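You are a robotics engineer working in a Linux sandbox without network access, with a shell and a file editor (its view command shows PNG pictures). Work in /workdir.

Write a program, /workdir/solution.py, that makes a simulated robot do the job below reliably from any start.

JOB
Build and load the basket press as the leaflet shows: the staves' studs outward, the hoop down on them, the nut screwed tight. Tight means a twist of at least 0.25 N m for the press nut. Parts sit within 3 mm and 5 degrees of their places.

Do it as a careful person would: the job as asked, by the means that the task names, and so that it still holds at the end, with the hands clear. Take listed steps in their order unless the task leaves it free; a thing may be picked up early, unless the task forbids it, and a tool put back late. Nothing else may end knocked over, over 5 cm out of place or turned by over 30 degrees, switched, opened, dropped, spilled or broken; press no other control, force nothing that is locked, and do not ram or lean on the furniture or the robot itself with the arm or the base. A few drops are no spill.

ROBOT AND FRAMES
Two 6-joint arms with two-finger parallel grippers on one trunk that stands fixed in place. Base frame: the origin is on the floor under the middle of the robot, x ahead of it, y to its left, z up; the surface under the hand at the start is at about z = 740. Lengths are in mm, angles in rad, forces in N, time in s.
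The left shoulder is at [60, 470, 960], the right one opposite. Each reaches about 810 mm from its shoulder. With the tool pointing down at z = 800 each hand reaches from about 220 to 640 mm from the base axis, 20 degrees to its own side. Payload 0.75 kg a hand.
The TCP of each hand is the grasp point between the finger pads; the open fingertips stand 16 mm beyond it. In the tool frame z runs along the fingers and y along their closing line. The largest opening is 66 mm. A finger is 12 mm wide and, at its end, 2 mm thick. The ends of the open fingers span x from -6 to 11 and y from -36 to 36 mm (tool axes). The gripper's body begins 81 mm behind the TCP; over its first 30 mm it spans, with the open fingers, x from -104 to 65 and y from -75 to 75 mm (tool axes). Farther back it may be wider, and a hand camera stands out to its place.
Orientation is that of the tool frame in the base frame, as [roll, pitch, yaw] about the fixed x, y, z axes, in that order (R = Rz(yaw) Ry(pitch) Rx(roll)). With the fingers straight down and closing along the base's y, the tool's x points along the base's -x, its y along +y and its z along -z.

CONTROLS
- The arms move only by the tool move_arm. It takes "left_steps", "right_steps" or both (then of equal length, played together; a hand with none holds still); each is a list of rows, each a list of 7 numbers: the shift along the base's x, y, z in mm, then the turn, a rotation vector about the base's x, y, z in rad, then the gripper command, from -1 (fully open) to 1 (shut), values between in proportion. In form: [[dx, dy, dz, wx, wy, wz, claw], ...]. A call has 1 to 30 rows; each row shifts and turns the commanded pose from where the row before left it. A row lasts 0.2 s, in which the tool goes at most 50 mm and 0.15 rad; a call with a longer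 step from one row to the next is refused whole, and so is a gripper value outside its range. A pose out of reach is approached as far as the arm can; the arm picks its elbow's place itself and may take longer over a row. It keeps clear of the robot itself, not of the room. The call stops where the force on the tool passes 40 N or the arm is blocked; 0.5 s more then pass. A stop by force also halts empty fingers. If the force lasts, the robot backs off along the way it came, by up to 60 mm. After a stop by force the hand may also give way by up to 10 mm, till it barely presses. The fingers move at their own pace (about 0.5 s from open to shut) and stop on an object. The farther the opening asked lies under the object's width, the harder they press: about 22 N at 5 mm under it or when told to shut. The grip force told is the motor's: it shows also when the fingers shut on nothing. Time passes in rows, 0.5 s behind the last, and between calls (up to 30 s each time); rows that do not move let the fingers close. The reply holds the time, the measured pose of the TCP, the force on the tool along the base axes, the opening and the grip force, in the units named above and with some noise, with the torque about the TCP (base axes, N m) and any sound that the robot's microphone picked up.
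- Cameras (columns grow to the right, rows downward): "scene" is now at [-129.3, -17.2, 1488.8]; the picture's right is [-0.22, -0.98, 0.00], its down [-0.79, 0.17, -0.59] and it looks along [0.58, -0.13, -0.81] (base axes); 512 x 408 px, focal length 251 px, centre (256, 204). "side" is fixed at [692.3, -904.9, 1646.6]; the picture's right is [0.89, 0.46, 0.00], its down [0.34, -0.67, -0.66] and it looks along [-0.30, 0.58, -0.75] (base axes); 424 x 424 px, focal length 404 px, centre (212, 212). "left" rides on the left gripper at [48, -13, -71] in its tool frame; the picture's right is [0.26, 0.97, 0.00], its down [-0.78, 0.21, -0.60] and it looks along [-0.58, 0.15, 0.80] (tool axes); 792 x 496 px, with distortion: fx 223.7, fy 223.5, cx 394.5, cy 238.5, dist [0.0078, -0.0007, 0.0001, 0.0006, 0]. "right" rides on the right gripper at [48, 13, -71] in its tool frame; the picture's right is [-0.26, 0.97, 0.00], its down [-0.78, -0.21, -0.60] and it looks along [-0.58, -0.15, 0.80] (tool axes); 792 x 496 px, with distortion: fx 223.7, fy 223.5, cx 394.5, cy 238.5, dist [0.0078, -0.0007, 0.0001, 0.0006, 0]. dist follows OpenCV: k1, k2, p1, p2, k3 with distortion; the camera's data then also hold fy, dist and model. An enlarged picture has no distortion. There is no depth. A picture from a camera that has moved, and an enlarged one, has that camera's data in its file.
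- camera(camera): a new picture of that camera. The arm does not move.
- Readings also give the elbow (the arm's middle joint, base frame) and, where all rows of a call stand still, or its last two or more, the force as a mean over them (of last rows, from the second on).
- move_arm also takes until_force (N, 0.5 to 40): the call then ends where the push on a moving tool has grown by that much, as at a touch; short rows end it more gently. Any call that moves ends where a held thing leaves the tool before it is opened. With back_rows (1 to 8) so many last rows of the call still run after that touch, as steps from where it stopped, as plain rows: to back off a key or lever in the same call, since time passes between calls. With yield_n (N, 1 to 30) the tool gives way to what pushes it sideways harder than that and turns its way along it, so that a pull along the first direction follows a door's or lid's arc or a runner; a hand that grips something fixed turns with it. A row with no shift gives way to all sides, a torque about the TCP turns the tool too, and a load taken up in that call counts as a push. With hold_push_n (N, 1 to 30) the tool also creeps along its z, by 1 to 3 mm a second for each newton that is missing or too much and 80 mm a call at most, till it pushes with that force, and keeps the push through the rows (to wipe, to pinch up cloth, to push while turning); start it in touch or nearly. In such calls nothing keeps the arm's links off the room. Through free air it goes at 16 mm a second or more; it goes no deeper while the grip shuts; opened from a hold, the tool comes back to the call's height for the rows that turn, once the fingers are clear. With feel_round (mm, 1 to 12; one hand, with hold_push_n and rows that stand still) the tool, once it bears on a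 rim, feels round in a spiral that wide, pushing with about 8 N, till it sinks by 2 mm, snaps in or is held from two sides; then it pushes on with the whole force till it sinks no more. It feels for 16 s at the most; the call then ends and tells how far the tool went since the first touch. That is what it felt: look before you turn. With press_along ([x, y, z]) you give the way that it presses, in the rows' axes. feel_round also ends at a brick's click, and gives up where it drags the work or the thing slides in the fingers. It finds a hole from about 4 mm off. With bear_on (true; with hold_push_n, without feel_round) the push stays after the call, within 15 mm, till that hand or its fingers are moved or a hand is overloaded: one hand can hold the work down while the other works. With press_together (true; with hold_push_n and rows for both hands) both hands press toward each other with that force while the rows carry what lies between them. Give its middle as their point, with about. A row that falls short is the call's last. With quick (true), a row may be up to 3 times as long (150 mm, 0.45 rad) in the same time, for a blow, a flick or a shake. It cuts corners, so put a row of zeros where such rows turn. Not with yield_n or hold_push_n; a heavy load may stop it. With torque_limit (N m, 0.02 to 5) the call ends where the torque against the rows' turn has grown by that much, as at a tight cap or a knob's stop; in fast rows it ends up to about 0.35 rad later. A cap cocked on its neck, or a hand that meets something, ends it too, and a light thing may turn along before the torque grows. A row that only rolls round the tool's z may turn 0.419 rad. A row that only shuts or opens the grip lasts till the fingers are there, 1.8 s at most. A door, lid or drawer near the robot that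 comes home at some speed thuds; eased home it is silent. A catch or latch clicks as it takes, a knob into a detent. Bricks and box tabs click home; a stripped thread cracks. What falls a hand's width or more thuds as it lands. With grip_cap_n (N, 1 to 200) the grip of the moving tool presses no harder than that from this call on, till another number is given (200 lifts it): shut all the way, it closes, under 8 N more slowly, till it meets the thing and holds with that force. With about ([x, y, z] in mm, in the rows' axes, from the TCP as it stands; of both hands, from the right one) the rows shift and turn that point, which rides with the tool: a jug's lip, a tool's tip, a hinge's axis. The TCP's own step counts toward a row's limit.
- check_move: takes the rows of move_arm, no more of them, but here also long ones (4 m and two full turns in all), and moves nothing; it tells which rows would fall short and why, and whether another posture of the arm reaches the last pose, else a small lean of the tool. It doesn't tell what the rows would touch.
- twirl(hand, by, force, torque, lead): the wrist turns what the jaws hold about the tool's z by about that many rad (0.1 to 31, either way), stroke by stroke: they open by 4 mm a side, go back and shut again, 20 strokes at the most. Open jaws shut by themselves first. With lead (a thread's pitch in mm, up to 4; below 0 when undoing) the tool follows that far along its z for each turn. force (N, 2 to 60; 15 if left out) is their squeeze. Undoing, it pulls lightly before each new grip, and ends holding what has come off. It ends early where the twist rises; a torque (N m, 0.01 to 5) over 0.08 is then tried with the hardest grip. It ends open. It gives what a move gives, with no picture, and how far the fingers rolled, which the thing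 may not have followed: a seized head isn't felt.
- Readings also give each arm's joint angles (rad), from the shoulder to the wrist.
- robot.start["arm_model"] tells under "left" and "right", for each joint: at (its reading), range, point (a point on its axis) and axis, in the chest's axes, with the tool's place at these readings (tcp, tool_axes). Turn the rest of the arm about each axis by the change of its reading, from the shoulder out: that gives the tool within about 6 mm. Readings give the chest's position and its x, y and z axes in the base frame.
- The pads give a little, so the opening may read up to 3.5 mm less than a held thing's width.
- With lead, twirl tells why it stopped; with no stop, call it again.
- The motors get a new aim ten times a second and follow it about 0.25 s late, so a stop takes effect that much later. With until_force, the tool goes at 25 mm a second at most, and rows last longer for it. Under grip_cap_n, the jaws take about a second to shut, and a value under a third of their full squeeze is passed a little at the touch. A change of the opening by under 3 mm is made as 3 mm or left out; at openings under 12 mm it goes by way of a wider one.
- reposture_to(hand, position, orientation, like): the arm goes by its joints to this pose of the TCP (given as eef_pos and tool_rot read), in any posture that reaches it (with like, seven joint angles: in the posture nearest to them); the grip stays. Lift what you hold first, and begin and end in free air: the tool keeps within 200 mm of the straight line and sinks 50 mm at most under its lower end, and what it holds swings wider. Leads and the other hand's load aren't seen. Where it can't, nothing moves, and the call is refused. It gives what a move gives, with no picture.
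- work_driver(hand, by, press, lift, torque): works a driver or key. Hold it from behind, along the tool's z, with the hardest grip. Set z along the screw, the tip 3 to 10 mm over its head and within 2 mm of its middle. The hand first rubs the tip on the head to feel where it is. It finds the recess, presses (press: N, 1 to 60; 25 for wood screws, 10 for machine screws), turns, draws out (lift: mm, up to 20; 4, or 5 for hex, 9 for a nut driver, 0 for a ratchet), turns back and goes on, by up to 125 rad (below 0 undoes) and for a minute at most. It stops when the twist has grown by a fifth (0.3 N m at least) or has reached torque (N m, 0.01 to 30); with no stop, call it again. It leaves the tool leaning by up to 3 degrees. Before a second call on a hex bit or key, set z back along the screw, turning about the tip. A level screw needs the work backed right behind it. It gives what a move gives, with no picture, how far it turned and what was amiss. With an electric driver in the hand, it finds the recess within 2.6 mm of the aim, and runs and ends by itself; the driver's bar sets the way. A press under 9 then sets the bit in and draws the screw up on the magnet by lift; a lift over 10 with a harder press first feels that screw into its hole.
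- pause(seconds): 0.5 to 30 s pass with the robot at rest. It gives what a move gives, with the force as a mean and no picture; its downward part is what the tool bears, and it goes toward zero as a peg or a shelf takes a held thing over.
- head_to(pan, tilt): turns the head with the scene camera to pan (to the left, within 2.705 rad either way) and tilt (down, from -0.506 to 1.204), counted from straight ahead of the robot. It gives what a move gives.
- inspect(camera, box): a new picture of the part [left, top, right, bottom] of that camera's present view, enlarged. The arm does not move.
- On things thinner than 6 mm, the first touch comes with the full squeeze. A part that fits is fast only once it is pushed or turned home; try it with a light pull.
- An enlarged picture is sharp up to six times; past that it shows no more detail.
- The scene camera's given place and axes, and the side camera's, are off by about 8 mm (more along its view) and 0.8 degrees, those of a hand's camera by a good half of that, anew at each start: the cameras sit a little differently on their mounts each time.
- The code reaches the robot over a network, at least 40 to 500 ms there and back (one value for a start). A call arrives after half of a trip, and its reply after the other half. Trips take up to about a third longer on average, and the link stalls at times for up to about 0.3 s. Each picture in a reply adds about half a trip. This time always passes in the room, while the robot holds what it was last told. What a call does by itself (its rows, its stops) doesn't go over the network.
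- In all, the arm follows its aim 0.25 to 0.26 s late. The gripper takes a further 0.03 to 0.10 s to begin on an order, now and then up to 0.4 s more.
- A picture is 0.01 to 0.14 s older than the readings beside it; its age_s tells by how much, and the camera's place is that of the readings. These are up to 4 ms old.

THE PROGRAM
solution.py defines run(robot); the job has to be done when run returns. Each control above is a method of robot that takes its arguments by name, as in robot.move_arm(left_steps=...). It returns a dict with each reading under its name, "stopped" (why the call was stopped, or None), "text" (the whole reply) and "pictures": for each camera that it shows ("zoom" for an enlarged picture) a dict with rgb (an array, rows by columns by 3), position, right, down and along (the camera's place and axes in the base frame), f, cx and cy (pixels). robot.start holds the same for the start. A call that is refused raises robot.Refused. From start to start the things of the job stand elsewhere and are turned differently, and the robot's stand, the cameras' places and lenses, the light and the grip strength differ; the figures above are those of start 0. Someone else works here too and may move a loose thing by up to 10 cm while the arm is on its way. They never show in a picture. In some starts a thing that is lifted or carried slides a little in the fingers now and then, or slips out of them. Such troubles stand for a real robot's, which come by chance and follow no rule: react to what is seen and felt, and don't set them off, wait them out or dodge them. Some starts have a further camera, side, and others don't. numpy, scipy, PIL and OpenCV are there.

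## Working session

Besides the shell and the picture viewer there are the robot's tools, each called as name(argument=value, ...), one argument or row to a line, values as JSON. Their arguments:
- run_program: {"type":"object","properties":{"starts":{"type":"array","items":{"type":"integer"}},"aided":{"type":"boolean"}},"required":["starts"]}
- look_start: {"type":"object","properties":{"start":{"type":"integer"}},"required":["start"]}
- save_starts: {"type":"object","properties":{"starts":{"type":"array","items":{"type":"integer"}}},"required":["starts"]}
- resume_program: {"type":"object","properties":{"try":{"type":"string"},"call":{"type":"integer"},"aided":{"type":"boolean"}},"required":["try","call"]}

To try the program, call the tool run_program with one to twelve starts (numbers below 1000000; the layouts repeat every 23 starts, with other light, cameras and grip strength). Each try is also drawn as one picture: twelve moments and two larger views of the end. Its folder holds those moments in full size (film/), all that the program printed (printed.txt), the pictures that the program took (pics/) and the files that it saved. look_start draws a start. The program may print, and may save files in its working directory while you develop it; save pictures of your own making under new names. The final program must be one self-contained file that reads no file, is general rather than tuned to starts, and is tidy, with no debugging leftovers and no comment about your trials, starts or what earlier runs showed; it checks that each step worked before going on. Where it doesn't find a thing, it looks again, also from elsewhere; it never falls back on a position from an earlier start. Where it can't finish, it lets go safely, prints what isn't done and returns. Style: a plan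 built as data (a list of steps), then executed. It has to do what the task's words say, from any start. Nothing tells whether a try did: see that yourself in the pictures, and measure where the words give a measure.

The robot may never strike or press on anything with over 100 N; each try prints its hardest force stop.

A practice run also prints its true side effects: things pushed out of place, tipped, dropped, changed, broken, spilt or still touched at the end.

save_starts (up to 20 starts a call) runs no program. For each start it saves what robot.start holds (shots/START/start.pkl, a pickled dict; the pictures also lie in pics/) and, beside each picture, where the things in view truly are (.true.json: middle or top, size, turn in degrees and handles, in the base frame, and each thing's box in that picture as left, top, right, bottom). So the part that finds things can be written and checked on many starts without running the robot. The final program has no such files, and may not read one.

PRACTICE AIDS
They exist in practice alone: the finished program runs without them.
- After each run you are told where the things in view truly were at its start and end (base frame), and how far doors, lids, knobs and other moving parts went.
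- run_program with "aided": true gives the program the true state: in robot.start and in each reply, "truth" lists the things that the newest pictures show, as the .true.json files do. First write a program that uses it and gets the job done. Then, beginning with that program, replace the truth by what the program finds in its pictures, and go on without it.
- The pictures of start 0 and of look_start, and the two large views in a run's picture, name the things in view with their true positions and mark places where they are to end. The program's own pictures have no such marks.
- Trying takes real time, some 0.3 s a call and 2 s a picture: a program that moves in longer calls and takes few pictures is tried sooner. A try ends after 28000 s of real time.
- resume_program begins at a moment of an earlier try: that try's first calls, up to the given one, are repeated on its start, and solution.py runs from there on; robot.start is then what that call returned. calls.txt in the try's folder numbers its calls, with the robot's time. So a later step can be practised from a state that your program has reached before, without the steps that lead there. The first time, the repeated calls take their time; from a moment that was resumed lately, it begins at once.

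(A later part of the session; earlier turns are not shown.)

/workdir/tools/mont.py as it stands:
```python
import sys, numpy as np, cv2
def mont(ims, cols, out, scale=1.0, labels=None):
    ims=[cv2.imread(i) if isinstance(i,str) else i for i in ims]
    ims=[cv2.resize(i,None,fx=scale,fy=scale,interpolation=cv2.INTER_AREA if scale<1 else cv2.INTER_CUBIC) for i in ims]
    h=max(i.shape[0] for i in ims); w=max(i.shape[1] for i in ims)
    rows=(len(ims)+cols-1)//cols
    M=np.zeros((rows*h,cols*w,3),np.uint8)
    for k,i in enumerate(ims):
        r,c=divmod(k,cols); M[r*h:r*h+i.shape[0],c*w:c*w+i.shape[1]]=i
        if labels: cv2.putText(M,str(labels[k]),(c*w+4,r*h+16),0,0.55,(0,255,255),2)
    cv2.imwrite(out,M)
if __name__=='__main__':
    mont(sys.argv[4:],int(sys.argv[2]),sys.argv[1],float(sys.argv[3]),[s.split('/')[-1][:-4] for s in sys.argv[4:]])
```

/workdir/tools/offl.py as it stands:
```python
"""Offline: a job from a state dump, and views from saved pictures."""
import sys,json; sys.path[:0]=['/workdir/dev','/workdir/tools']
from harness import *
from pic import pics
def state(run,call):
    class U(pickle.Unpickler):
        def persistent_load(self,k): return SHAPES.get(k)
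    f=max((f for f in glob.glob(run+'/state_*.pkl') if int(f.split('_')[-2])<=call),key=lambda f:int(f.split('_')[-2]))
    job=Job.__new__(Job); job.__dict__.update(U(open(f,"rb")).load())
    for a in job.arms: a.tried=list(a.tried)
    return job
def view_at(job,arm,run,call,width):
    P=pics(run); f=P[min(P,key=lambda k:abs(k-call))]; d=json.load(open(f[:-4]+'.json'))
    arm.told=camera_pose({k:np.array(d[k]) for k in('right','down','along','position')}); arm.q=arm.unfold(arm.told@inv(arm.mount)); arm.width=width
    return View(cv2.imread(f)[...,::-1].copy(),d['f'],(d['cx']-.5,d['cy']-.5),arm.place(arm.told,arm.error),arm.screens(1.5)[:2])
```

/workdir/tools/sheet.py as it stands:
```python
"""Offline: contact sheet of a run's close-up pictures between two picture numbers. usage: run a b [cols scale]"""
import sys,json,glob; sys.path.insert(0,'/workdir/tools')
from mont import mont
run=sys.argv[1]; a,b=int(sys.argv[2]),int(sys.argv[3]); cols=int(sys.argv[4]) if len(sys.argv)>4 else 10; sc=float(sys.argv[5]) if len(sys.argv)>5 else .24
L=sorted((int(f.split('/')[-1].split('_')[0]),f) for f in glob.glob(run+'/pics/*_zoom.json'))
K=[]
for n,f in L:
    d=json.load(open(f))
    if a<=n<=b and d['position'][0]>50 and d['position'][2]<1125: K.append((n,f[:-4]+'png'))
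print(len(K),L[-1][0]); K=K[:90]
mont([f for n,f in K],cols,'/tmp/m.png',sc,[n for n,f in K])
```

```bash
cd /workdir && cat src/4_find.py; OMP_NUM_THREADS=1 python3 tools/smoke.py runs/028_start99 99 2>&1 | tail -8
```

```text
# ---------------------------------------------------------------- finding things on the bench

CELL = 2.5                                         # the grid on which things are sought
LYING = (3, 3, 2.5, 0.005, 0.005, 0.12)            # how far from a place on the grid a thing may lie
LEANING = (3, 3, 3, 0.14, 0.14, 0.14)              # the same for one that is not flat on the bench
BEARINGS = unit(np.array([b for b in product(range(-2, 3), repeat=3) if b > (0, 0, 0) and np.gcd.reduce(b) == 1]))
TUMBLES = pose(Rotation.from_quat(np.random.default_rng(0).normal(size=(3500, 4))).as_matrix())
Find = namedtuple("Find", "score kind where")


class Thing:
    def __init__(self, kind, where):
        self.kind, self.shape, self.where = kind, SHAPES[kind], where
        self.seat, self.moves = None, 0

    def body(self):
        return self.shape, self.where

    def corners(self):
        return carry(self.where, self.shape.corners)

    def frame(self):
        return pose(at=carry(self.where, self.shape.middle))

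    def upright(self):
        return self.where[2, 2] > 0.995


class Evidence:
    """For each place over the bench, how well the views agree that an edge runs there."""

    def __init__(self, views, bodies, middle):
        self.sharp, self.views = views, [view.reduced(2) for view in views]
        self.maps = [np.int8(np.round(120 * edge_maps(view, 1.0))) for view in self.views]
        self.screens, self.layers = [(shape.bulk, where, 2) for shape, where in bodies], {}
        self.grid = np.dstack(np.mgrid[150:825:CELL, -615:615:CELL]).astype(np.float32) + np.float32((0, middle))
        self.coarse = self.grid[3::6, 3::6].reshape(-1, 2)
        wood = prism(np.mgrid[200:620:12, -620:320:12].reshape(2, -1).T, BENCH)
        self.wood = [np.median(np.vstack([self.tints(view, wood), (0.4, 0)]), 0) for view in self.views]

    def tints(self, view, points):
        """The tints at those of the points that a view shows."""
        pixels = view.project(points)
        return sample(view.colour, pixels[None])[0, view.shows(pixels) & view.clear(points, self.screens), 1:]

    def fine(self, values):
        return values.reshape(len(self.grid) // 6, -1).repeat(6, 0).repeat(6, 1)

    def agreement(self, pictures, height, bearings):
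        """The mean of the views' maps over the grid at a height, for edges with each of some bearings."""
        points, coarse = np.dstack([self.grid, np.full_like(self.grid[..., 0], height)]), prism(self.coarse, height)
        totals, count = np.zeros((len(bearings), *self.grid.shape[:2]), np.int16), 0.7
        for view, maps in zip(self.views, pictures):
            pixels = view.project(points).round().astype(np.int32)
            seen = view.shows(pixels, 1) & self.fine(view.clear(coarse, self.screens))
            pixels, count = seen * (pixels[..., 1] * view.size[0] + pixels[..., 0]), count + seen
            for total, along in zip(totals, bearings):
                way = view.project(coarse + along) - view.project(coarse)
                total += seen * maps.ravel()[pixels + maps[0].size * self.fine(direction(way[:, ::-1] * (1, -1)))]
        return totals / np.float32(count)

    def volume(self, kind):
        """On a coarser grid that also runs upward: a kind's edges of each bearing, and its inside (0 to 5)."""
        masks = [np.int8([cv2.dilate(np.uint8(tinted(kind, view.colour[..., 1:] - wood)), None)] * 8)
                 for view, wood in zip(self.views, self.wood)]
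        slabs = []
        for height in BENCH + np.arange(0, 220, 2 * CELL):
            inside = self.agreement(masks, height, BEARINGS[:1])[0] ** 3
            layers = [*self.agreement(self.maps, height, BEARINGS) * cv2.dilate(inside, None) / 3, 6 * inside]
            slabs.append(np.uint8([np.clip(cv2.pyrDown(layer) + 0.5, 0, 5) for layer in layers]))
        return np.stack(slabs, 1)

    def peaks(self, shape, rest, count):
        """The likeliest poses of a shape that lies on the bench in a given way."""
        eyes = carry(inv(rest), 500 * lathe((0.7, 1), sides=8))
        seen = np.bincount(np.concatenate([shape.edges(eye) for eye in eyes]), minlength=len(shape.points))
        index = np.searchsorted(np.cumsum(seen), np.linspace(1, seen.sum(), 90))
        reach = length(carry(rest, shape.corners)[:, :2]).max()
        poses = turn("z", np.linspace(0, 2 * PI, 4 * round(max(9, reach / 5)), endpoint=False)) @ rest
        stamps = [list(map(stamp, carry(placed, shape.points[index]), shape.along[index] @ placed[:3, :3].T))
                  for placed in poses]
        wanted = {layer for row in stamps for layer, _ in row} - set(self.layers)
        for height in {height for height, _ in wanted}:
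            bearings = [along for level, along in wanted if level == height]
            for along, layer in zip(bearings, self.agreement(self.maps, height, bearings)):
                self.layers[height, along] = np.pad(np.int8(np.round(layer)), 100)
        rows, columns = self.grid.shape[:2]
        scores = np.zeros((len(poses), rows, columns), np.int16)
        for score, row in zip(scores, stamps):
            for layer, (i, j) in row:
                score += self.layers[layer][i:i + rows, j:j + columns]
        best = scores.max(0)
        cells = np.argwhere((best >= cv2.dilate(best, np.ones((9, 9)))) & (best > 0))
        return [shift(*self.grid[i, j], BENCH) @ poses[np.argmax(scores[:, i, j])]
                for i, j in cells[np.argsort(-best[tuple(cells.T)])[:count]]]

    def tumbled(self, kind, count):
        """Like peaks, for a part that may lean on other things or lie on them."""
        shape, volume, ranked = SHAPES[kind], self.volume(kind), []
        flat, size = volume.reshape(len(volume), -1), volume.shape[1:]
        for placed in [*TUMBLES, *(turn("z", k * PI / 20) @ rest for rest in KINDS[kind].rests for k in range(40))]:
            placed = shift(*-carry(placed, shape.corners).min(0)) @ placed
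            upper = np.flatnonzero(np.maximum(shape.n1 @ placed[2, :3], shape.n2 @ placed[2, :3]) > 0.1)
            index = upper[np.linspace(0, len(upper) - 1, 40).astype(int)]
            x, y, z = np.round(carry(placed, [*shape.points[index], *shape.inside[:10]]) / (2 * CELL)).astype(int).T
            layers = [*np.abs(shape.along[index] @ (BEARINGS @ placed[:3, :3]).T).argmax(1), *[-1] * 10]
            starts = np.ravel_multi_index((z, x, y), size)
            score = np.zeros(flat.shape[1] - starts.max(), np.uint8)
            for layer, start in zip(layers, starts):
                score += flat[layer, start:start + len(score)]
            z, x, y = np.unravel_index(np.argmax(score), size)
            ranked.append((-int(score.max()), shift(*self.grid[2 * x, 2 * y], BENCH + 2 * CELL * z) @ placed))
        poses = np.array([where for _, where in sorted(ranked, key=lambda entry: entry[0])[:600]])
        middles = carry(poses, shape.middle[None])
        return poses[np.tril(length(middles - middles[:, 0]) < 25).sum(1) <= 6][:count]

    def weigh(self, kind, where, spread=LYING):
        """Fit a thing from about its pose, and score it by its edges and its tint."""
        shape = SHAPES[kind]
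        fit = align(self.sharp, [(shape, where)], pose(at=carry(where, shape.middle)), spread, self.screens, (6, 3), 20)
        where = fit.motion @ where
        inside = carry(where, shape.inside)
        seen = np.vstack([self.tints(view, inside) - wood for view, wood in zip(self.views, self.wood)])
        alike = tinted(kind, seen).sum() / (len(seen) + 1)
        return Find(fit.share * fit.count / (fit.count + 25) * min(1, 0.25 + alike), kind, where)

    def seek(self, kind, count, effort=1):
        """Scored poses, the best first, of a thing that stands (effort 1), lies flat (2) or lies anyhow (3)."""
        finds = [self.weigh(kind, where) for rest in (KINDS[kind].rests if effort > 1 else [SAME])
                 for where in self.peaks(SHAPES[kind], rest, count)]
        for where in self.tumbled(kind, 4 * count) if effort > 2 else ():
            find = self.weigh(kind, where, LEANING)
            finds.append(Find(0.93 * find.score, kind, right_way_up(kind, find.where)))
        return sorted(finds, key=lambda find: -find.score)

    def leaflet(self):
        """The pose at which the leaflet's lower outline has most paper inside it and least outside."""
        view, sheet = self.views[0], turn("y", LEAFLET_LEAN)
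        shade = np.median(view.colour[..., 0])
        paper = np.clip((self.wood[0][0] - view.colour[..., 1]) / 0.2, 0, 1) * (view.colour[..., 0] > shade - 0.2)
        paper = cv2.GaussianBlur(paper.astype(np.float32), (0, 0), 2.5)
        inner, outer = (carry(sheet, [(0, y, gap) for y in range(-200, 201, 25)]
                              + [(0, side * (212.5 - gap), z) for side in (-1, 1) for z in range(12, 110, 12)])
                        for gap in (10, -10))
        places, best = pose(at=prism(self.grid[::2, ::2].reshape(-1, 2), BENCH)), Find(0, "leaflet", SAME)
        for yaw in np.arange(-0.6, 0.6, 0.03):
            poses = places @ turn("z", yaw)
            score = sum(sign * sample(paper, view.project(carry(poses, points)).reshape(len(self.grid) // 2, -1, 2))
                        for sign, points in ((1, inner), (-1, outer))).reshape(len(poses), -1).mean(1)
            if score.max() > best.score:
                best = Find(score.max(), "leaflet", poses[np.argmax(score)])
        return best


def tinted(kind, tints):
    """Which tints, counted from the bench's, are those of a kind of thing."""
    own = np.array(TINTS[kind])
    return ((tints - 0.4 * own) @ (own * (1, 6)) > 0) & (tints[..., 0] * own[0] > -0.03)


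def stamp(point, along):
    """The layer (height, bearing) that is nearest to a point of an edge, and the point's cell in that layer."""
    level = abs(along[2]) < 0.3
    height = 4 * round(point[2] / 4) if level else 20 * round(point[2] / 20)
    heading = np.round(np.arctan2(along[1], along[0]) * 8 / PI) % 8 * PI / 8
    bearing = (np.cos(heading), np.sin(heading), 0) if level else np.round(2.4 * along * np.sign(along[2])) + 0.0
    cell = 100 + np.round((point + along * (height - point[2]) * along[2])[:2] / CELL).astype(int)
    return (BENCH + height, tuple(bearing)), cell


def apart(shape, a, b):
    """How far the farthest corner of a shape moves from one pose to another."""
    return length(carry(a, shape.corners) - carry(b, shape.corners)).max()


def rest_of(kind, where):
    """The way of lying on the bench that is nearest to a part's pose."""
    return max(KINDS[kind].rests, key=lambda rest: rest[2, :3] @ where[2, :3])


def at_rest(kind, where):
    rest = rest_of(kind, where)
    return levelled(where @ inv(rest), BENCH) @ rest


def right_way_up(kind, where):
    """The most upright pose in which a part looks as it does in this one; flat on the bench if it nearly is."""
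    middle, ends = shift(*SHAPES[kind].middle), KINDS[kind].ends
    poses = where @ middle @ turn("y", np.arange(ends) * 2 * PI / ends) @ inv(middle)
    where = poses[np.argmax(poses[:, 2, 2])]
    return at_rest(kind, where) if apart(SHAPES[kind], where, at_rest(kind, where)) < 5 else where


def overlap(a, b):
    """Whether two bodies (shape, pose) reach well into each other."""
    return any(first.distance(carry(inv(here) @ there, points)).min() < -depth
               for (first, here), (second, there) in ((a, b), (b, a))
               for points, depth in ((second.inside, 2), (second.points, 3.5)))


def facing(views, thing, screens, doubt=0):
    """A thing's pose, turned if the views show its stud, lugs, wings or rib elsewhere by more than some doubt."""
    if thing.kind not in TELLTALES:
        return thing.where
    feature, remainder, turns = TELLTALES[thing.kind]
    poses = [where for where in thing.where @ turns if where[2, 2] * thing.where[2, 2] > -0.5]
    evidence = doubt * np.eye(len(poses))[0]
    for (k, where), view in product(enumerate(poses), views):
        _, pixels, normals = sight(view, feature, where, [(remainder, where, -0.15), *screens])
        if len(pixels):
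            offset, strength = crossings(view, pixels, normals, 3)
            evidence[k] += ((strength * np.exp(-0.5 * (offset / 1.3) ** 2)).max(1) - 0.3).sum()
    return poses[np.argmax(evidence)]


def registered(view, bodies):
    """A view with its camera moved by the little that lays known bodies on their edges."""
    fit = align([view], [body for body in bodies if body[0] is not SHAPES["leaflet"]], view.camera,
                (2, 2, 2, 0.003, 0.003, 0.003), spans=(8, 4), starts=24)
    moved = copy(view)
    moved.camera = inv(fit.motion) @ view.camera if fit.share > 0.4 else view.camera
    return moved


def inventory(views, known, wanted, middle, hints=()):
    """Things of the wanted kinds beside the known bodies: on the bench about a y, or at hints (kind, pose)."""
    found, missing = [], list(wanted)
    for least, effort in ((0.55, 0), (0.55, 1), (0.53, 2), (0.37, 3))[not hints:]:
        bodies = known + [(SHAPES[find.kind], find.where) for find in found]
        views = [registered(view, bodies) for view in views]
        evidence = Evidence(views, bodies, middle)
        finds = [evidence.weigh(kind, where) for kind, where in hints if kind in missing]
        for kind in set(missing) if effort else ():
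            finds += evidence.seek(kind, missing.count(kind) + 4, effort)
        del evidence
        for find in sorted(finds, key=lambda find: -find.score):
            body = (SHAPES[find.kind], find.where)
            if find.score > least and find.kind in missing and not any(overlap(body, other) for other in bodies):
                found.append(find)
                bodies.append(body)
                missing.remove(find.kind)
        if not missing:
            break
    things = [Thing(find.kind, find.where) for find in found]
    views = [registered(view, bodies) for view in views]
    for thing in things:
        screens = [(*other.body(), 1.5) for other in things if other is not thing]
        screens += [(shape.bulk, where, 2) for shape, where in known]
        for _ in range(2):
            thing.where = align(views, [thing.body()], thing.frame(), LYING, screens, (4, 3), 20).motion @ thing.where
            thing.where = facing(views, thing, screens)
    return things, missing


Trouble: the fingers do not get round the stave
Trouble: the fingers do not get round the stave
Trouble: the nut has seized above the blocks
Trouble: the nut has seized above the blocks
Trouble: the nut has seized above the blocks
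Trouble: the nut has seized above the blocks
The press is built and the nut is tight.
703 calls 100s
```

```bash
cd /workdir && awk 'length>120' core.py; cp core.py solution.py; cp core.py dev/core_v5.py; cat tools/score.py
```

```text
"""Offline: errors of pasted true end positions (stdin), about the nut's axis or a given one."""
import sys,re,numpy as np
for line in sys.stdin:
    T=[(n.split()[-1],np.array(eval(p)),float(a)) for n,p,a in re.findall(r'(\w+ \w+) middle (\[.*?\]), turned (\S+) deg',line)]
    if not T: continue
    c=[p for n,p,a in T if n=='nut'][0][:2]; out={}
    for n,p,a in T:
        d=p[:2]-c; step=45 if n=='stave' else 90; ang=np.radians(round(np.degrees(np.arctan2(d[1],d[0]))/step)*step)
        r={'stave':59.5,'parcel':27.5,'board':25.5,'block':21.3}.get(n,0)
        e=np.hypot(*(d-r*np.array([np.cos(ang),np.sin(ang)]))); t=0 if n=='nut' else abs((a+22.5)%45-22.5)
        out[n]=np.maximum(out.get(n,0),(e,t))
    print({k:(round(v[0],1),v[1]) for k,v in out.items()})
```

run_program(
  starts=[138,139,140,141],
)

```text
start 138: the program ran to its end; ended at 1788 s after 862 calls; force stops 0; side effects: none; picture: runs/052_start138/film.png
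truly, at the start (base frame, mm): oak stave middle [308.0, 195.0, 792.0], turned -113.0 degrees; oak stave middle [306.0, 292.0, 792.0], turned 86.0 degrees; oak stave middle [524.0, -270.0, 792.0], turned 156.0 degrees; oak stave middle [520.0, -189.0, 792.0], turned 50.0 degrees; oak stave middle [243.0, 203.0, 792.0], turned -15.0 degrees; oak stave middle [534.0, 56.0, 792.0], turned 10.0 degrees; oak stave middle [232.0, -227.0, 792.0], turned -170.0 degrees; oak stave middle [468.0, -326.0, 792.0], turned 54.0 degrees; iron hoop middle [488.0, -524.0, 748.0], turned -27.0 degrees; pomace parcel middle [456.0, -104.0, 780.0], turned 126.0 degrees; half board middle [280.0, -364.0, 753.0], turned -55.0 degrees; press block middle [271.0, -708.0, 753.0], turned 79.0 degrees; pomace parcel middle [312.0, 92.0, 780.0], turned -75.0 degrees; half board middle [259.0, -561.0, 753.0], turned -21.0 degrees; press block middle [419.0, -699.0, 753.0], turned -32.0 degrees; press nut middle [236.0, -14.0, 756.0], turned 87.0 degrees
truly, at the end (base frame, mm): oak stave middle [338.0, -158.0, 842.0], turned -135.0 degrees; oak stave middle [380.0, -260.0, 842.0], turned 0.0 degrees; oak stave middle [422.0, -242.0, 842.0], turned 45.0 degrees; oak stave middle [380.0, -141.0, 842.0], turned -180.0 degrees; oak stave middle [321.0, -200.0, 842.0], turned -90.0 degrees; oak stave middle [338.0, -242.0, 842.0], turned -45.0 degrees; oak stave middle [439.0, -200.0, 842.0], turned 90.0 degrees; oak stave middle [422.0, -158.0, 842.0], turned 135.0 degrees; iron hoop middle [381.0, -200.0, 872.0], turned 90.0 degrees; pomace parcel middle [352.0, -200.0, 830.0], turned 90.0 degrees; half board middle [354.0, -200.0, 883.0], turned 90.0 degrees; press block middle [379.0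, -221.0, 895.0], turned 90.0 degrees; pomace parcel middle [408.0, -199.0, 830.0], turned -90.0 degrees; half board middle [405.0, -201.0, 883.0], turned -90.0 degrees; press block middle [380.0, -179.0, 895.0], turned 88.0 degrees; press nut middle [380.0, -200.0, 924.0], turned 73.0 degrees
Trouble: the right arm was stopped on its way: stopped in row 7 (right hand): the held thing left the tool; the commanded pose is now the measured one
Trouble: the right arm was stopped on its way: stopped in row 10 (right hand): the held thing left the tool; the commanded pose is now the measured one
The press is built and the nut is tight.

start 139: the program ran to its end; ended at 1505 s after 784 calls; force stops 0; side effects: none; picture: runs/052_start139/film.png
truly, at the start (base frame, mm): oak stave middle [272.0, 119.0, 792.0], turned 15.0 degrees; oak stave middle [280.0, -139.0, 792.0], turned 132.0 degrees; oak stave middle [336.0, 59.0, 792.0], turned 136.0 degrees; oak stave middle [387.0, -309.0, 792.0], turned 169.0 degrees; oak stave middle [214.0, 123.0, 792.0], turned 169.0 degrees; oak stave middle [564.0, 208.0, 792.0], turned -133.0 degrees; oak stave middle [523.0, -47.0, 792.0], turned -25.0 degrees; oak stave middle [535.0, 47.0, 792.0], turned -98.0 degrees; iron hoop middle [438.0, -444.0, 748.0], turned 104.0 degrees; pomace parcel middle [435.0, -88.0, 780.0], turned -174.0 degrees; half board middle [235.0, -314.0, 753.0], turned -169.0 degrees; press block middle [260.0, -492.0, 753.0], turned -64.0 degrees; pomace parcel middle [290.0, 269.0, 780.0], turned -14.0 degrees; half board middle [492.0, -656.0, 753.0], turned -133.0 degrees; press block middle [242.0, -711.0, 753.0], turned -17.0 degrees; press nut middle [235.0, -53.0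, 756.0], turned 75.0 degrees
truly, at the end (base frame, mm): oak stave middle [422.0, -242.0, 842.0], turned 45.0 degrees; oak stave middle [440.0, -200.0, 842.0], turned 90.0 degrees; oak stave middle [380.0, -141.0, 842.0], turned 180.0 degrees; oak stave middle [422.0, -158.0, 842.0], turned 135.0 degrees; oak stave middle [338.0, -242.0, 842.0], turned -45.0 degrees; oak stave middle [338.0, -159.0, 842.0], turned -135.0 degrees; oak stave middle [380.0, -260.0, 842.0], turned 0.0 degrees; oak stave middle [321.0, -200.0, 842.0], turned -90.0 degrees; iron hoop middle [380.0, -199.0, 872.0], turned 90.0 degrees; pomace parcel middle [353.0, -201.0, 830.0], turned 90.0 degrees; half board middle [356.0, -200.0, 883.0], turned 90.0 degrees; press block middle [381.0, -221.0, 895.0], turned -90.0 degrees; pomace parcel middle [408.0, -200.0, 830.0], turned -90.0 degrees; half board middle [406.0, -200.0, 883.0], turned -90.0 degrees; press block middle [379.0, -179.0, 895.0], turned -90.0 degrees; press nut middle [380.0, -200.0, 924.0], turned 92.0 degrees
Trouble: the fingers do not get round the nut
The press is built and the nut is tight.

start 140: the program ran to its end; ended at 1373 s after 662 calls; force stops 0; side effects: none; picture: runs/052_start140/film.png
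truly, at the start (base frame, mm): oak stave middle [526.0, -136.0, 792.0], turned -91.0 degrees; oak stave middle [277.0, -167.0, 792.0], turned -70.0 degrees; oak stave middle [291.0, -299.0, 792.0], turned 4.0 degrees; oak stave middle [580.0, -49.0, 792.0], turned -110.0 degrees; oak stave middle [698.0, 110.0, 792.0], turned 126.0 degrees; oak stave middle [598.0, -263.0, 792.0], turned -117.0 degrees; oak stave middle [463.0, 213.0, 792.0], turned -68.0 degrees; oak stave middle [320.0, -135.0, 792.0], turned 103.0 degrees; iron hoop middle [530.0, -430.0, 748.0], turned 88.0 degrees; pomace parcel middle [338.0, -25.0, 780.0], turned -84.0 degrees; half board middle [300.0, -380.0, 753.0], turned -103.0 degrees; press block middle [532.0, -581.0, 753.0], turned 88.0 degrees; pomace parcel middle [310.0, 216.0, 780.0], turned -96.0 degrees; half board middle [394.0, -552.0, 753.0], turned -108.0 degrees; press block middle [453.0, -714.0, 753.0], turned -121.0 degrees; press nut middle [260.0, 55.0, 756.0], turned -123.0 degrees
truly, at the end (base frame, mm): oak stave middle [490.0, -250.0, 842.0], turned 90.0 degrees; oak stave middle [430.0, -191.0, 842.0], turned 180.0 degrees; oak stave middle [472.0, -292.0, 842.0], turned 45.0 degrees; oak stave middle [430.0, -309.0, 842.0], turned 0.0 degrees; oak stave middle [388.0, -292.0, 842.0], turned -45.0 degrees; oak stave middle [388.0, -208.0, 842.0], turned -135.0 degrees; oak stave middle [371.0, -250.0, 842.0], turned -91.0 degrees; oak stave middle [472.0, -208.0, 842.0], turned 135.0 degrees; iron hoop middle [430.0, -250.0, 872.0], turned 91.0 degrees; pomace parcel middle [457.0, -251.0, 830.0], turned -90.0 degrees; half board middle [405.0, -250.0, 883.0], turned 90.0 degrees; press block middle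 [430.0, -229.0, 895.0], turned -90.0 degrees; pomace parcel middle [403.0, -249.0, 830.0], turned 89.0 degrees; half board middle [456.0, -250.0, 883.0], turned -89.0 degrees; press block middle [431.0, -271.0, 895.0], turned -90.0 degrees; press nut middle [430.0, -250.0, 924.0], turned -159.0 degrees
The press is built and the nut is tight.

start 141: the program ran to its end; ended at 1575 s after 728 calls; force stops 0; side effects: none; picture: runs/052_start141/film.png
truly, at the start (base frame, mm): oak stave middle [636.0, -87.0, 792.0], turned -159.0 degrees; oak stave middle [552.0, -137.0, 792.0], turned -20.0 degrees; oak stave middle [718.0, 103.0, 792.0], turned -14.0 degrees; oak stave middle [619.0, -296.0, 792.0], turned 135.0 degrees; oak stave middle [593.0, -183.0, 792.0], turned -168.0 degrees; oak stave middle [607.0, 16.0, 792.0], turned 102.0 degrees; oak stave middle [372.0, 128.0, 792.0], turned 5.0 degrees; oak stave middle [360.0, -287.0, 792.0], turned -100.0 degrees; iron hoop middle [584.0, -495.0, 748.0], turned -84.0 degrees; pomace parcel middle [338.0, 46.0, 780.0], turned -137.0 degrees; half board middle [388.0, -430.0, 753.0], turned -8.0 degrees; press block middle [396.0, -719.0, 753.0], turned 83.0 degrees; pomace parcel middle [420.0, 215.0, 780.0], turned -57.0 degrees; half board middle [409.0, -570.0, 753.0], turned 153.0 degrees; press block middle [506.0, -718.0, 753.0], turned 39.0 degrees; press nut middle [377.0, -117.0, 756.0], turned -89.0 degrees
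truly, at the end (base frame, mm): oak stave middle [438.0, -208.0, 842.0], turned -135.0 degrees; oak stave middle [522.0, -292.0, 842.0], turned 45.0 degrees; oak stave middle [438.0, -292.0, 842.0], turned -45.0 degrees; oak stave middle [480.0, -191.0, 842.0], turned -180.0 degrees; oak stave middle [540.0, -250.0, 842.0], turned 90.0 degrees; oak stave middle [420.0, -251.0, 842.0], turned -90.0 degrees; oak stave middle [480.0, -310.0, 842.0], turned 0.0 degrees; oak stave middle [522.0, -208.0, 842.0], turned 135.0 degrees; iron hoop middle [480.0, -250.0, 872.0], turned 90.0 degrees; pomace parcel middle [508.0, -251.0, 830.0], turned -90.0 degrees; half board middle [456.0, -250.0, 883.0], turned 91.0 degrees; press block middle [479.0, -272.0, 895.0], turned 89.0 degrees; pomace parcel middle [453.0, -251.0, 830.0], turned 90.0 degrees; half board middle [507.0, -250.0, 883.0], turned -90.0 degrees; press block middle [480.0, -228.0, 895.0], turned -91.0 degrees; press nut middle [480.0, -250.0, 924.0], turned 156.0 degrees
The press is built and the nut is tight.
```

```bash
cd /workdir && cmp solution.py core.py && cmp solution.py dev/core_v5.py && cmp solution.py runs/052_start138/solution.py && echo same; ls runs | tail -5
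```

```text
same
051_start136
052_start138
052_start139
052_start140
052_start141
```

View /workdir/runs/052_start138/film.png

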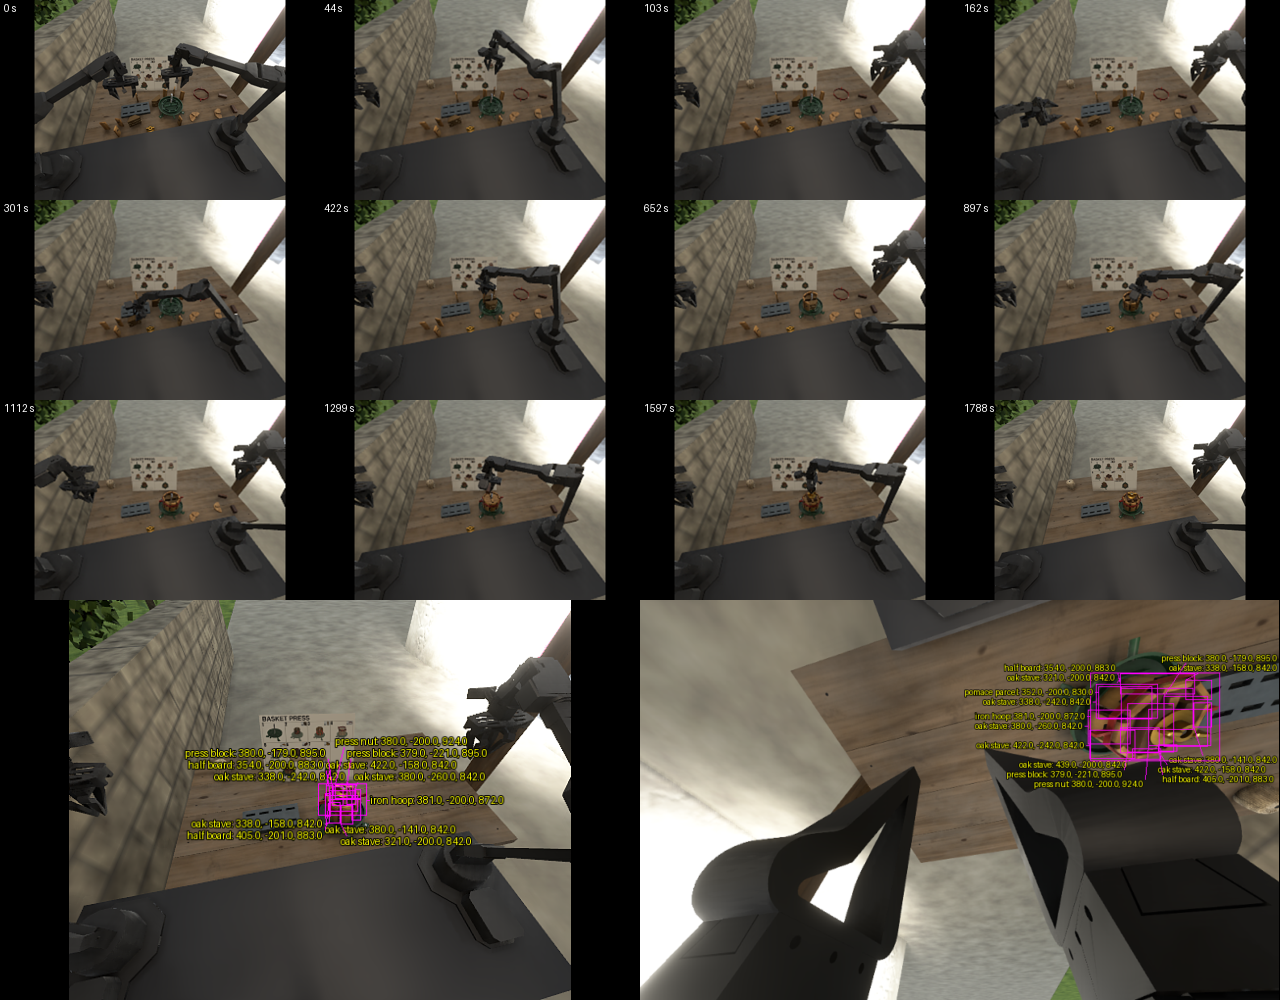

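run_program(
  starts=[142,143,144,145],
)

```text
start 142: the program ran to its end; ended at 1686 s after 865 calls; force stops 0; side effects: none; picture: runs/053_start142/film.png
truly, at the start (base frame, mm): oak stave middle [555.0, 30.0, 792.0], turned -64.0 degrees; oak stave middle [414.0, -272.0, 792.0], turned -86.0 degrees; oak stave middle [538.0, -91.0, 792.0], turned -174.0 degrees; oak stave middle [269.0, 245.0, 792.0], turned -174.0 degrees; oak stave middle [330.0, -55.0, 799.0], turned 64.0 degrees; oak stave middle [268.0, 36.0, 792.0], turned 170.0 degrees; oak stave middle [555.0, 248.0, 792.0], turned -59.0 degrees; oak stave middle [482.0, -265.0, 792.0], turned -47.0 degrees; iron hoop middle [437.0, -461.0, 748.0], turned -88.0 degrees; pomace parcel middle [455.0, -40.0, 780.0], turned 148.0 degrees; half board middle [258.0, -217.0, 753.0], turned 56.0 degrees; press block middle [460.0, -648.0, 753.0], turned -52.0 degrees; pomace parcel middle [330.0, 221.0, 780.0], turned -102.0 degrees; half board middle [283.0, -376.0, 753.0], turned -116.0 degrees; press block middle [238.0, -484.0, 753.0], turned 48.0 degrees; press nut middle [239.0, 126.0, 756.0], turned 1.0 degrees
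truly, at the end (base frame, mm): oak stave middle [321.0, -150.0, 842.0], turned -90.0 degrees; oak stave middle [380.0, -90.0, 842.0], turned -180.0 degrees; oak stave middle [338.0, -108.0, 842.0], turned -135.0 degrees; oak stave middle [380.0, -210.0, 842.0], turned 0.0 degrees; oak stave middle [422.0, -192.0, 842.0], turned 45.0 degrees; oak stave middle [439.0, -150.0, 842.0], turned 90.0 degrees; oak stave middle [338.0, -192.0, 842.0], turned -45.0 degrees; oak stave middle [422.0, -108.0, 842.0], turned 135.0 degrees; iron hoop middle [380.0, -149.0, 872.0], turned -90.0 degrees; pomace parcel middle [408.0, -150.0, 830.0], turned -91.0 degrees; half board middle [354.0, -149.0, 883.0], turned 90.0 degrees; press block middle [380.0, -171.0, 895.0], turned -90.0 degrees; pomace parcel middle [353.0, -149.0, 830.0], turned 89.0 degrees; half board middle [405.0, -150.0, 883.0], turned -91.0 degrees; press block middle [380.0, -129.0, 895.0], turned 90.0 degrees; press nut middle [380.0, -150.0, 924.0], turned 109.0 degrees
Trouble: a hoop is not where it should be
The press is built and the nut is tight.

start 143: the program ran to its end; ended at 1721 s after 768 calls; force stops 0; side effects: none; picture: runs/053_start143/film.png
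truly, at the start (base frame, mm): oak stave middle [517.0, 59.0, 792.0], turned -14.0 degrees; oak stave middle [641.0, 70.0, 792.0], turned -61.0 degrees; oak stave middle [364.0, 219.0, 792.0], turned 129.0 degrees; oak stave middle [432.0, 77.0, 792.0], turned 24.0 degrees; oak stave middle [641.0, 156.0, 792.0], turned 97.0 degrees; oak stave middle [457.0, 426.0, 792.0], turned 97.0 degrees; oak stave middle [633.0, 255.0, 792.0], turned -66.0 degrees; oak stave middle [311.0, 55.0, 792.0], turned -108.0 degrees; iron hoop middle [534.0, -230.0, 748.0], turned 71.0 degrees; pomace parcel middle [268.0, -99.0, 780.0], turned 99.0 degrees; half board middle [286.0, -231.0, 753.0], turned -34.0 degrees; press block middle [357.0, -571.0, 753.0], turned 177.0 degrees; pomace parcel middle [283.0, 246.0, 780.0], turned -61.0 degrees; half board middle [381.0, -396.0, 753.0], turned 103.0 degrees; press block middle [604.0, -442.0, 753.0], turned 108.0 degrees; press nut middle [292.0, 133.0, 756.0], turned -70.0 degrees
truly, at the end (base frame, mm): oak stave middle [371.0, -50.0, 842.0], turned -90.0 degrees; oak stave middle [430.0, -109.0, 842.0], turned 0.0 degrees; oak stave middle [430.0, 9.0, 842.0], turned -180.0 degrees; oak stave middle [490.0, -51.0, 842.0], turned 90.0 degrees; oak stave middle [388.0, -92.0, 842.0], turned -46.0 degrees; oak stave middle [472.0, -92.0, 842.0], turned 45.0 degrees; oak stave middle [388.0, -8.0, 842.0], turned -135.0 degrees; oak stave middle [472.0, -8.0, 842.0], turned 135.0 degrees; iron hoop middle [431.0, -50.0, 872.0], turned 90.0 degrees; pomace parcel middle [458.0, -51.0, 830.0], turned -90.0 degrees; half board middle [404.0, -50.0, 883.0], turned 90.0 degrees; press block middle [430.0, -29.0, 895.0], turned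 -92.0 degrees; pomace parcel middle [402.0, -48.0, 830.0], turned 89.0 degrees; half board middle [455.0, -50.0, 883.0], turned -90.0 degrees; press block middle [431.0, -72.0, 895.0], turned -91.0 degrees; press nut middle [430.0, -50.0, 924.0], turned -135.0 degrees
Trouble: the block has left the fingers
The press is built and the nut is tight.

start 144: the program ran to its end; ended at 1644 s after 826 calls; force stops 9, the hardest at 52 N; side effects: none; picture: runs/053_start144/film.png
truly, at the start (base frame, mm): oak stave middle [604.0, 101.0, 792.0], turned -113.0 degrees; oak stave middle [575.0, -106.0, 792.0], turned 119.0 degrees; oak stave middle [602.0, 298.0, 792.0], turned 23.0 degrees; oak stave middle [585.0, 157.0, 792.0], turned 156.0 degrees; oak stave middle [521.0, -22.0, 792.0], turned -165.0 degrees; oak stave middle [358.0, 74.0, 792.0], turned -165.0 degrees; oak stave middle [345.0, 133.0, 792.0], turned -134.0 degrees; oak stave middle [614.0, -174.0, 747.0], turned -108.0 degrees; iron hoop middle [510.0, -323.0, 748.0], turned -77.0 degrees; pomace parcel middle [336.0, -6.0, 780.0], turned 85.0 degrees; half board middle [365.0, -305.0, 753.0], turned -84.0 degrees; press block middle [254.0, -431.0, 753.0], turned -38.0 degrees; pomace parcel middle [348.0, 245.0, 780.0], turned 73.0 degrees; half board middle [344.0, -471.0, 753.0], turned -110.0 degrees; press block middle [582.0, -625.0, 753.0], turned 65.0 degrees; press nut middle [289.0, -241.0, 756.0], turned -87.0 degrees
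truly, at the end (base frame, mm): oak stave middle [370.0, -151.0, 842.0], turned -90.0 degrees; oak stave middle [420.0, -213.0, 843.0], turned -11.0 degrees; oak stave middle [473.0, -193.0, 842.0], turned 45.0 degrees; oak stave middle [388.0, -108.0, 842.0], turned -135.0 degrees; oak stave middle [472.0, -108.0, 842.0], turned 135.0 degrees; oak stave middle [489.0, -150.0, 842.0], turned 90.0 degrees; oak stave middle [430.0, -91.0, 842.0], turned 180.0 degrees; oak stave middle [387.0, -188.0, 845.0], turned -45.0 degrees; iron hoop middle [494.0, -403.0, 748.0], turned 119.0 degrees; pomace parcel middle [459.0, -149.0, 830.0], turned -90.0 degrees; half board middle [365.0, -305.0, 753.0], turned -84.0 degrees; press block middle [254.0, -431.0, 753.0], turned -38.0 degrees; pomace parcel middle [404.0, -148.0, 830.0], turned 90.0 degrees; half board middle [344.0, -471.0, 753.0], turned -110.0 degrees; press block middle [579.0, -635.0, 753.0], turned 74.0 degrees; press nut middle [289.0, -241.0, 756.0], turned -87.0 degrees
Trouble: the stave has left the fingers
Trouble: the stave has left the fingers
Trouble: the right arm was stopped on its way: stopped in row 23 (right hand): the force on the tool passed its limit at 52 N (the readings are from after the stop); the commanded pose is now the measured one
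Trouble: the right arm was stopped on its way: stopped in row 15 (right hand): the force on the tool passed its limit at 43 N (the readings are from after the stop); the commanded pose is now the measured one
Trouble: the right arm was stopped on its way: stopped in row 9 (right hand): the force on the tool passed its limit at 42 N (the readings are from after the stop); the commanded pose is now the measured one
Trouble: the right arm was stopped on its way: stopped in row 9 (right hand): the force on the tool passed its limit at 40 N (the readings are from after the stop); the commanded pose is now the measured one
Trouble: the right arm was stopped on its way: stopped in row 9 (right hand): the force on the tool passed its limit at 42 N (the readings are from after the stop); the commanded pose is now the measured one
Trouble: the right arm was stopped on its way: stopped in row 9 (right hand): the force on the tool passed its limit at 41 N (the readings are from after the stop); the commanded pose is now the measured one
Trouble: the right arm was stopped on its way: stopped in row 9 (right hand): the force on the tool passed its limit at 41 N (the readings are from after the stop); the commanded pose is now the measured one
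Trouble: the right arm was stopped on its way: stopped in row 9 (right hand): the force on the tool passed its limit at 41 N (the readings are from after the stop); the commanded pose is now the measured one
Trouble: the right arm was stopped on its way: stopped in row 26 (right hand): the force on the tool passed its limit at 45 N (the readings are from after the stop); the commanded pose is now the measured one
Trouble: the right arm was stopped on its way: stopped in row 25 (right hand): the arm was blocked; the commanded pose is now the measured one
Not done: lower the hoop onto the studs; lay in the half boards; lay on the blocks; set the nut on the spindle; screw the nut tight

start 145: the program ran to its end; ended at 1826 s after 843 calls; force stops 0; side effects: none; picture: runs/053_start145/film.png
truly, at the start (base frame, mm): oak stave middle [530.0, -31.0, 792.0], turned 18.0 degrees; oak stave middle [297.0, 250.0, 792.0], turned -34.0 degrees; oak stave middle [447.0, 371.0, 792.0], turned 88.0 degrees; oak stave middle [562.0, -132.0, 792.0], turned -13.0 degrees; oak stave middle [551.0, 300.0, 792.0], turned 162.0 degrees; oak stave middle [458.0, 20.0, 792.0], turned 162.0 degrees; oak stave middle [511.0, 23.0, 792.0], turned 112.0 degrees; oak stave middle [391.0, 253.0, 792.0], turned 48.0 degrees; iron hoop middle [630.0, -387.0, 748.0], turned 134.0 degrees; pomace parcel middle [312.0, 157.0, 780.0], turned -35.0 degrees; half board middle [357.0, -282.0, 753.0], turned -94.0 degrees; press block middle [273.0, -424.0, 753.0], turned -134.0 degrees; pomace parcel middle [273.0, 342.0, 780.0], turned -106.0 degrees; half board middle [437.0, -418.0, 753.0], turned 52.0 degrees; press block middle [263.0, -212.0, 753.0], turned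 49.0 degrees; press nut middle [274.0, -13.0, 756.0], turned 86.0 degrees
truly, at the end (base frame, mm): oak stave middle [430.0, -40.0, 842.0], turned -180.0 degrees; oak stave middle [430.0, -160.0, 842.0], turned 0.0 degrees; oak stave middle [388.0, -58.0, 842.0], turned -135.0 degrees; oak stave middle [490.0, -100.0, 842.0], turned 90.0 degrees; oak stave middle [472.0, -142.0, 842.0], turned 45.0 degrees; oak stave middle [371.0, -100.0, 842.0], turned -90.0 degrees; oak stave middle [389.0, -142.0, 842.0], turned -45.0 degrees; oak stave middle [473.0, -58.0, 842.0], turned 135.0 degrees; iron hoop middle [431.0, -100.0, 872.0], turned -89.0 degrees; pomace parcel middle [403.0, -98.0, 830.0], turned 89.0 degrees; half board middle [457.0, -100.0, 883.0], turned -90.0 degrees; press block middle [431.0, -121.0, 895.0], turned -90.0 degrees; pomace parcel middle [458.0, -100.0, 830.0], turned -91.0 degrees; half board middle [406.0, -100.0, 883.0], turned 90.0 degrees; press block middle [431.0, -78.0, 895.0], turned -90.0 degrees; press nut middle [430.0, -100.0, 924.0], turned 20.0 degrees
Trouble: the fingers do not get round the stave
The press is built and the nut is tight.
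```

```bash
cd /workdir && ls runs/053_start144/film; ls runs/053_start144/pics | grep -c png; python3 tools/sheet.py runs/053_start144 330 620 10 0.2
```

```text
00_0s.png
01_46s.png
02_86s.png
03_166s.png
04_263s.png
05_393s.png
06_541s.png
07_752s.png
08_980s.png
09_1227s.png
10_1442s.png
11_1644s.png
263
42 850
```

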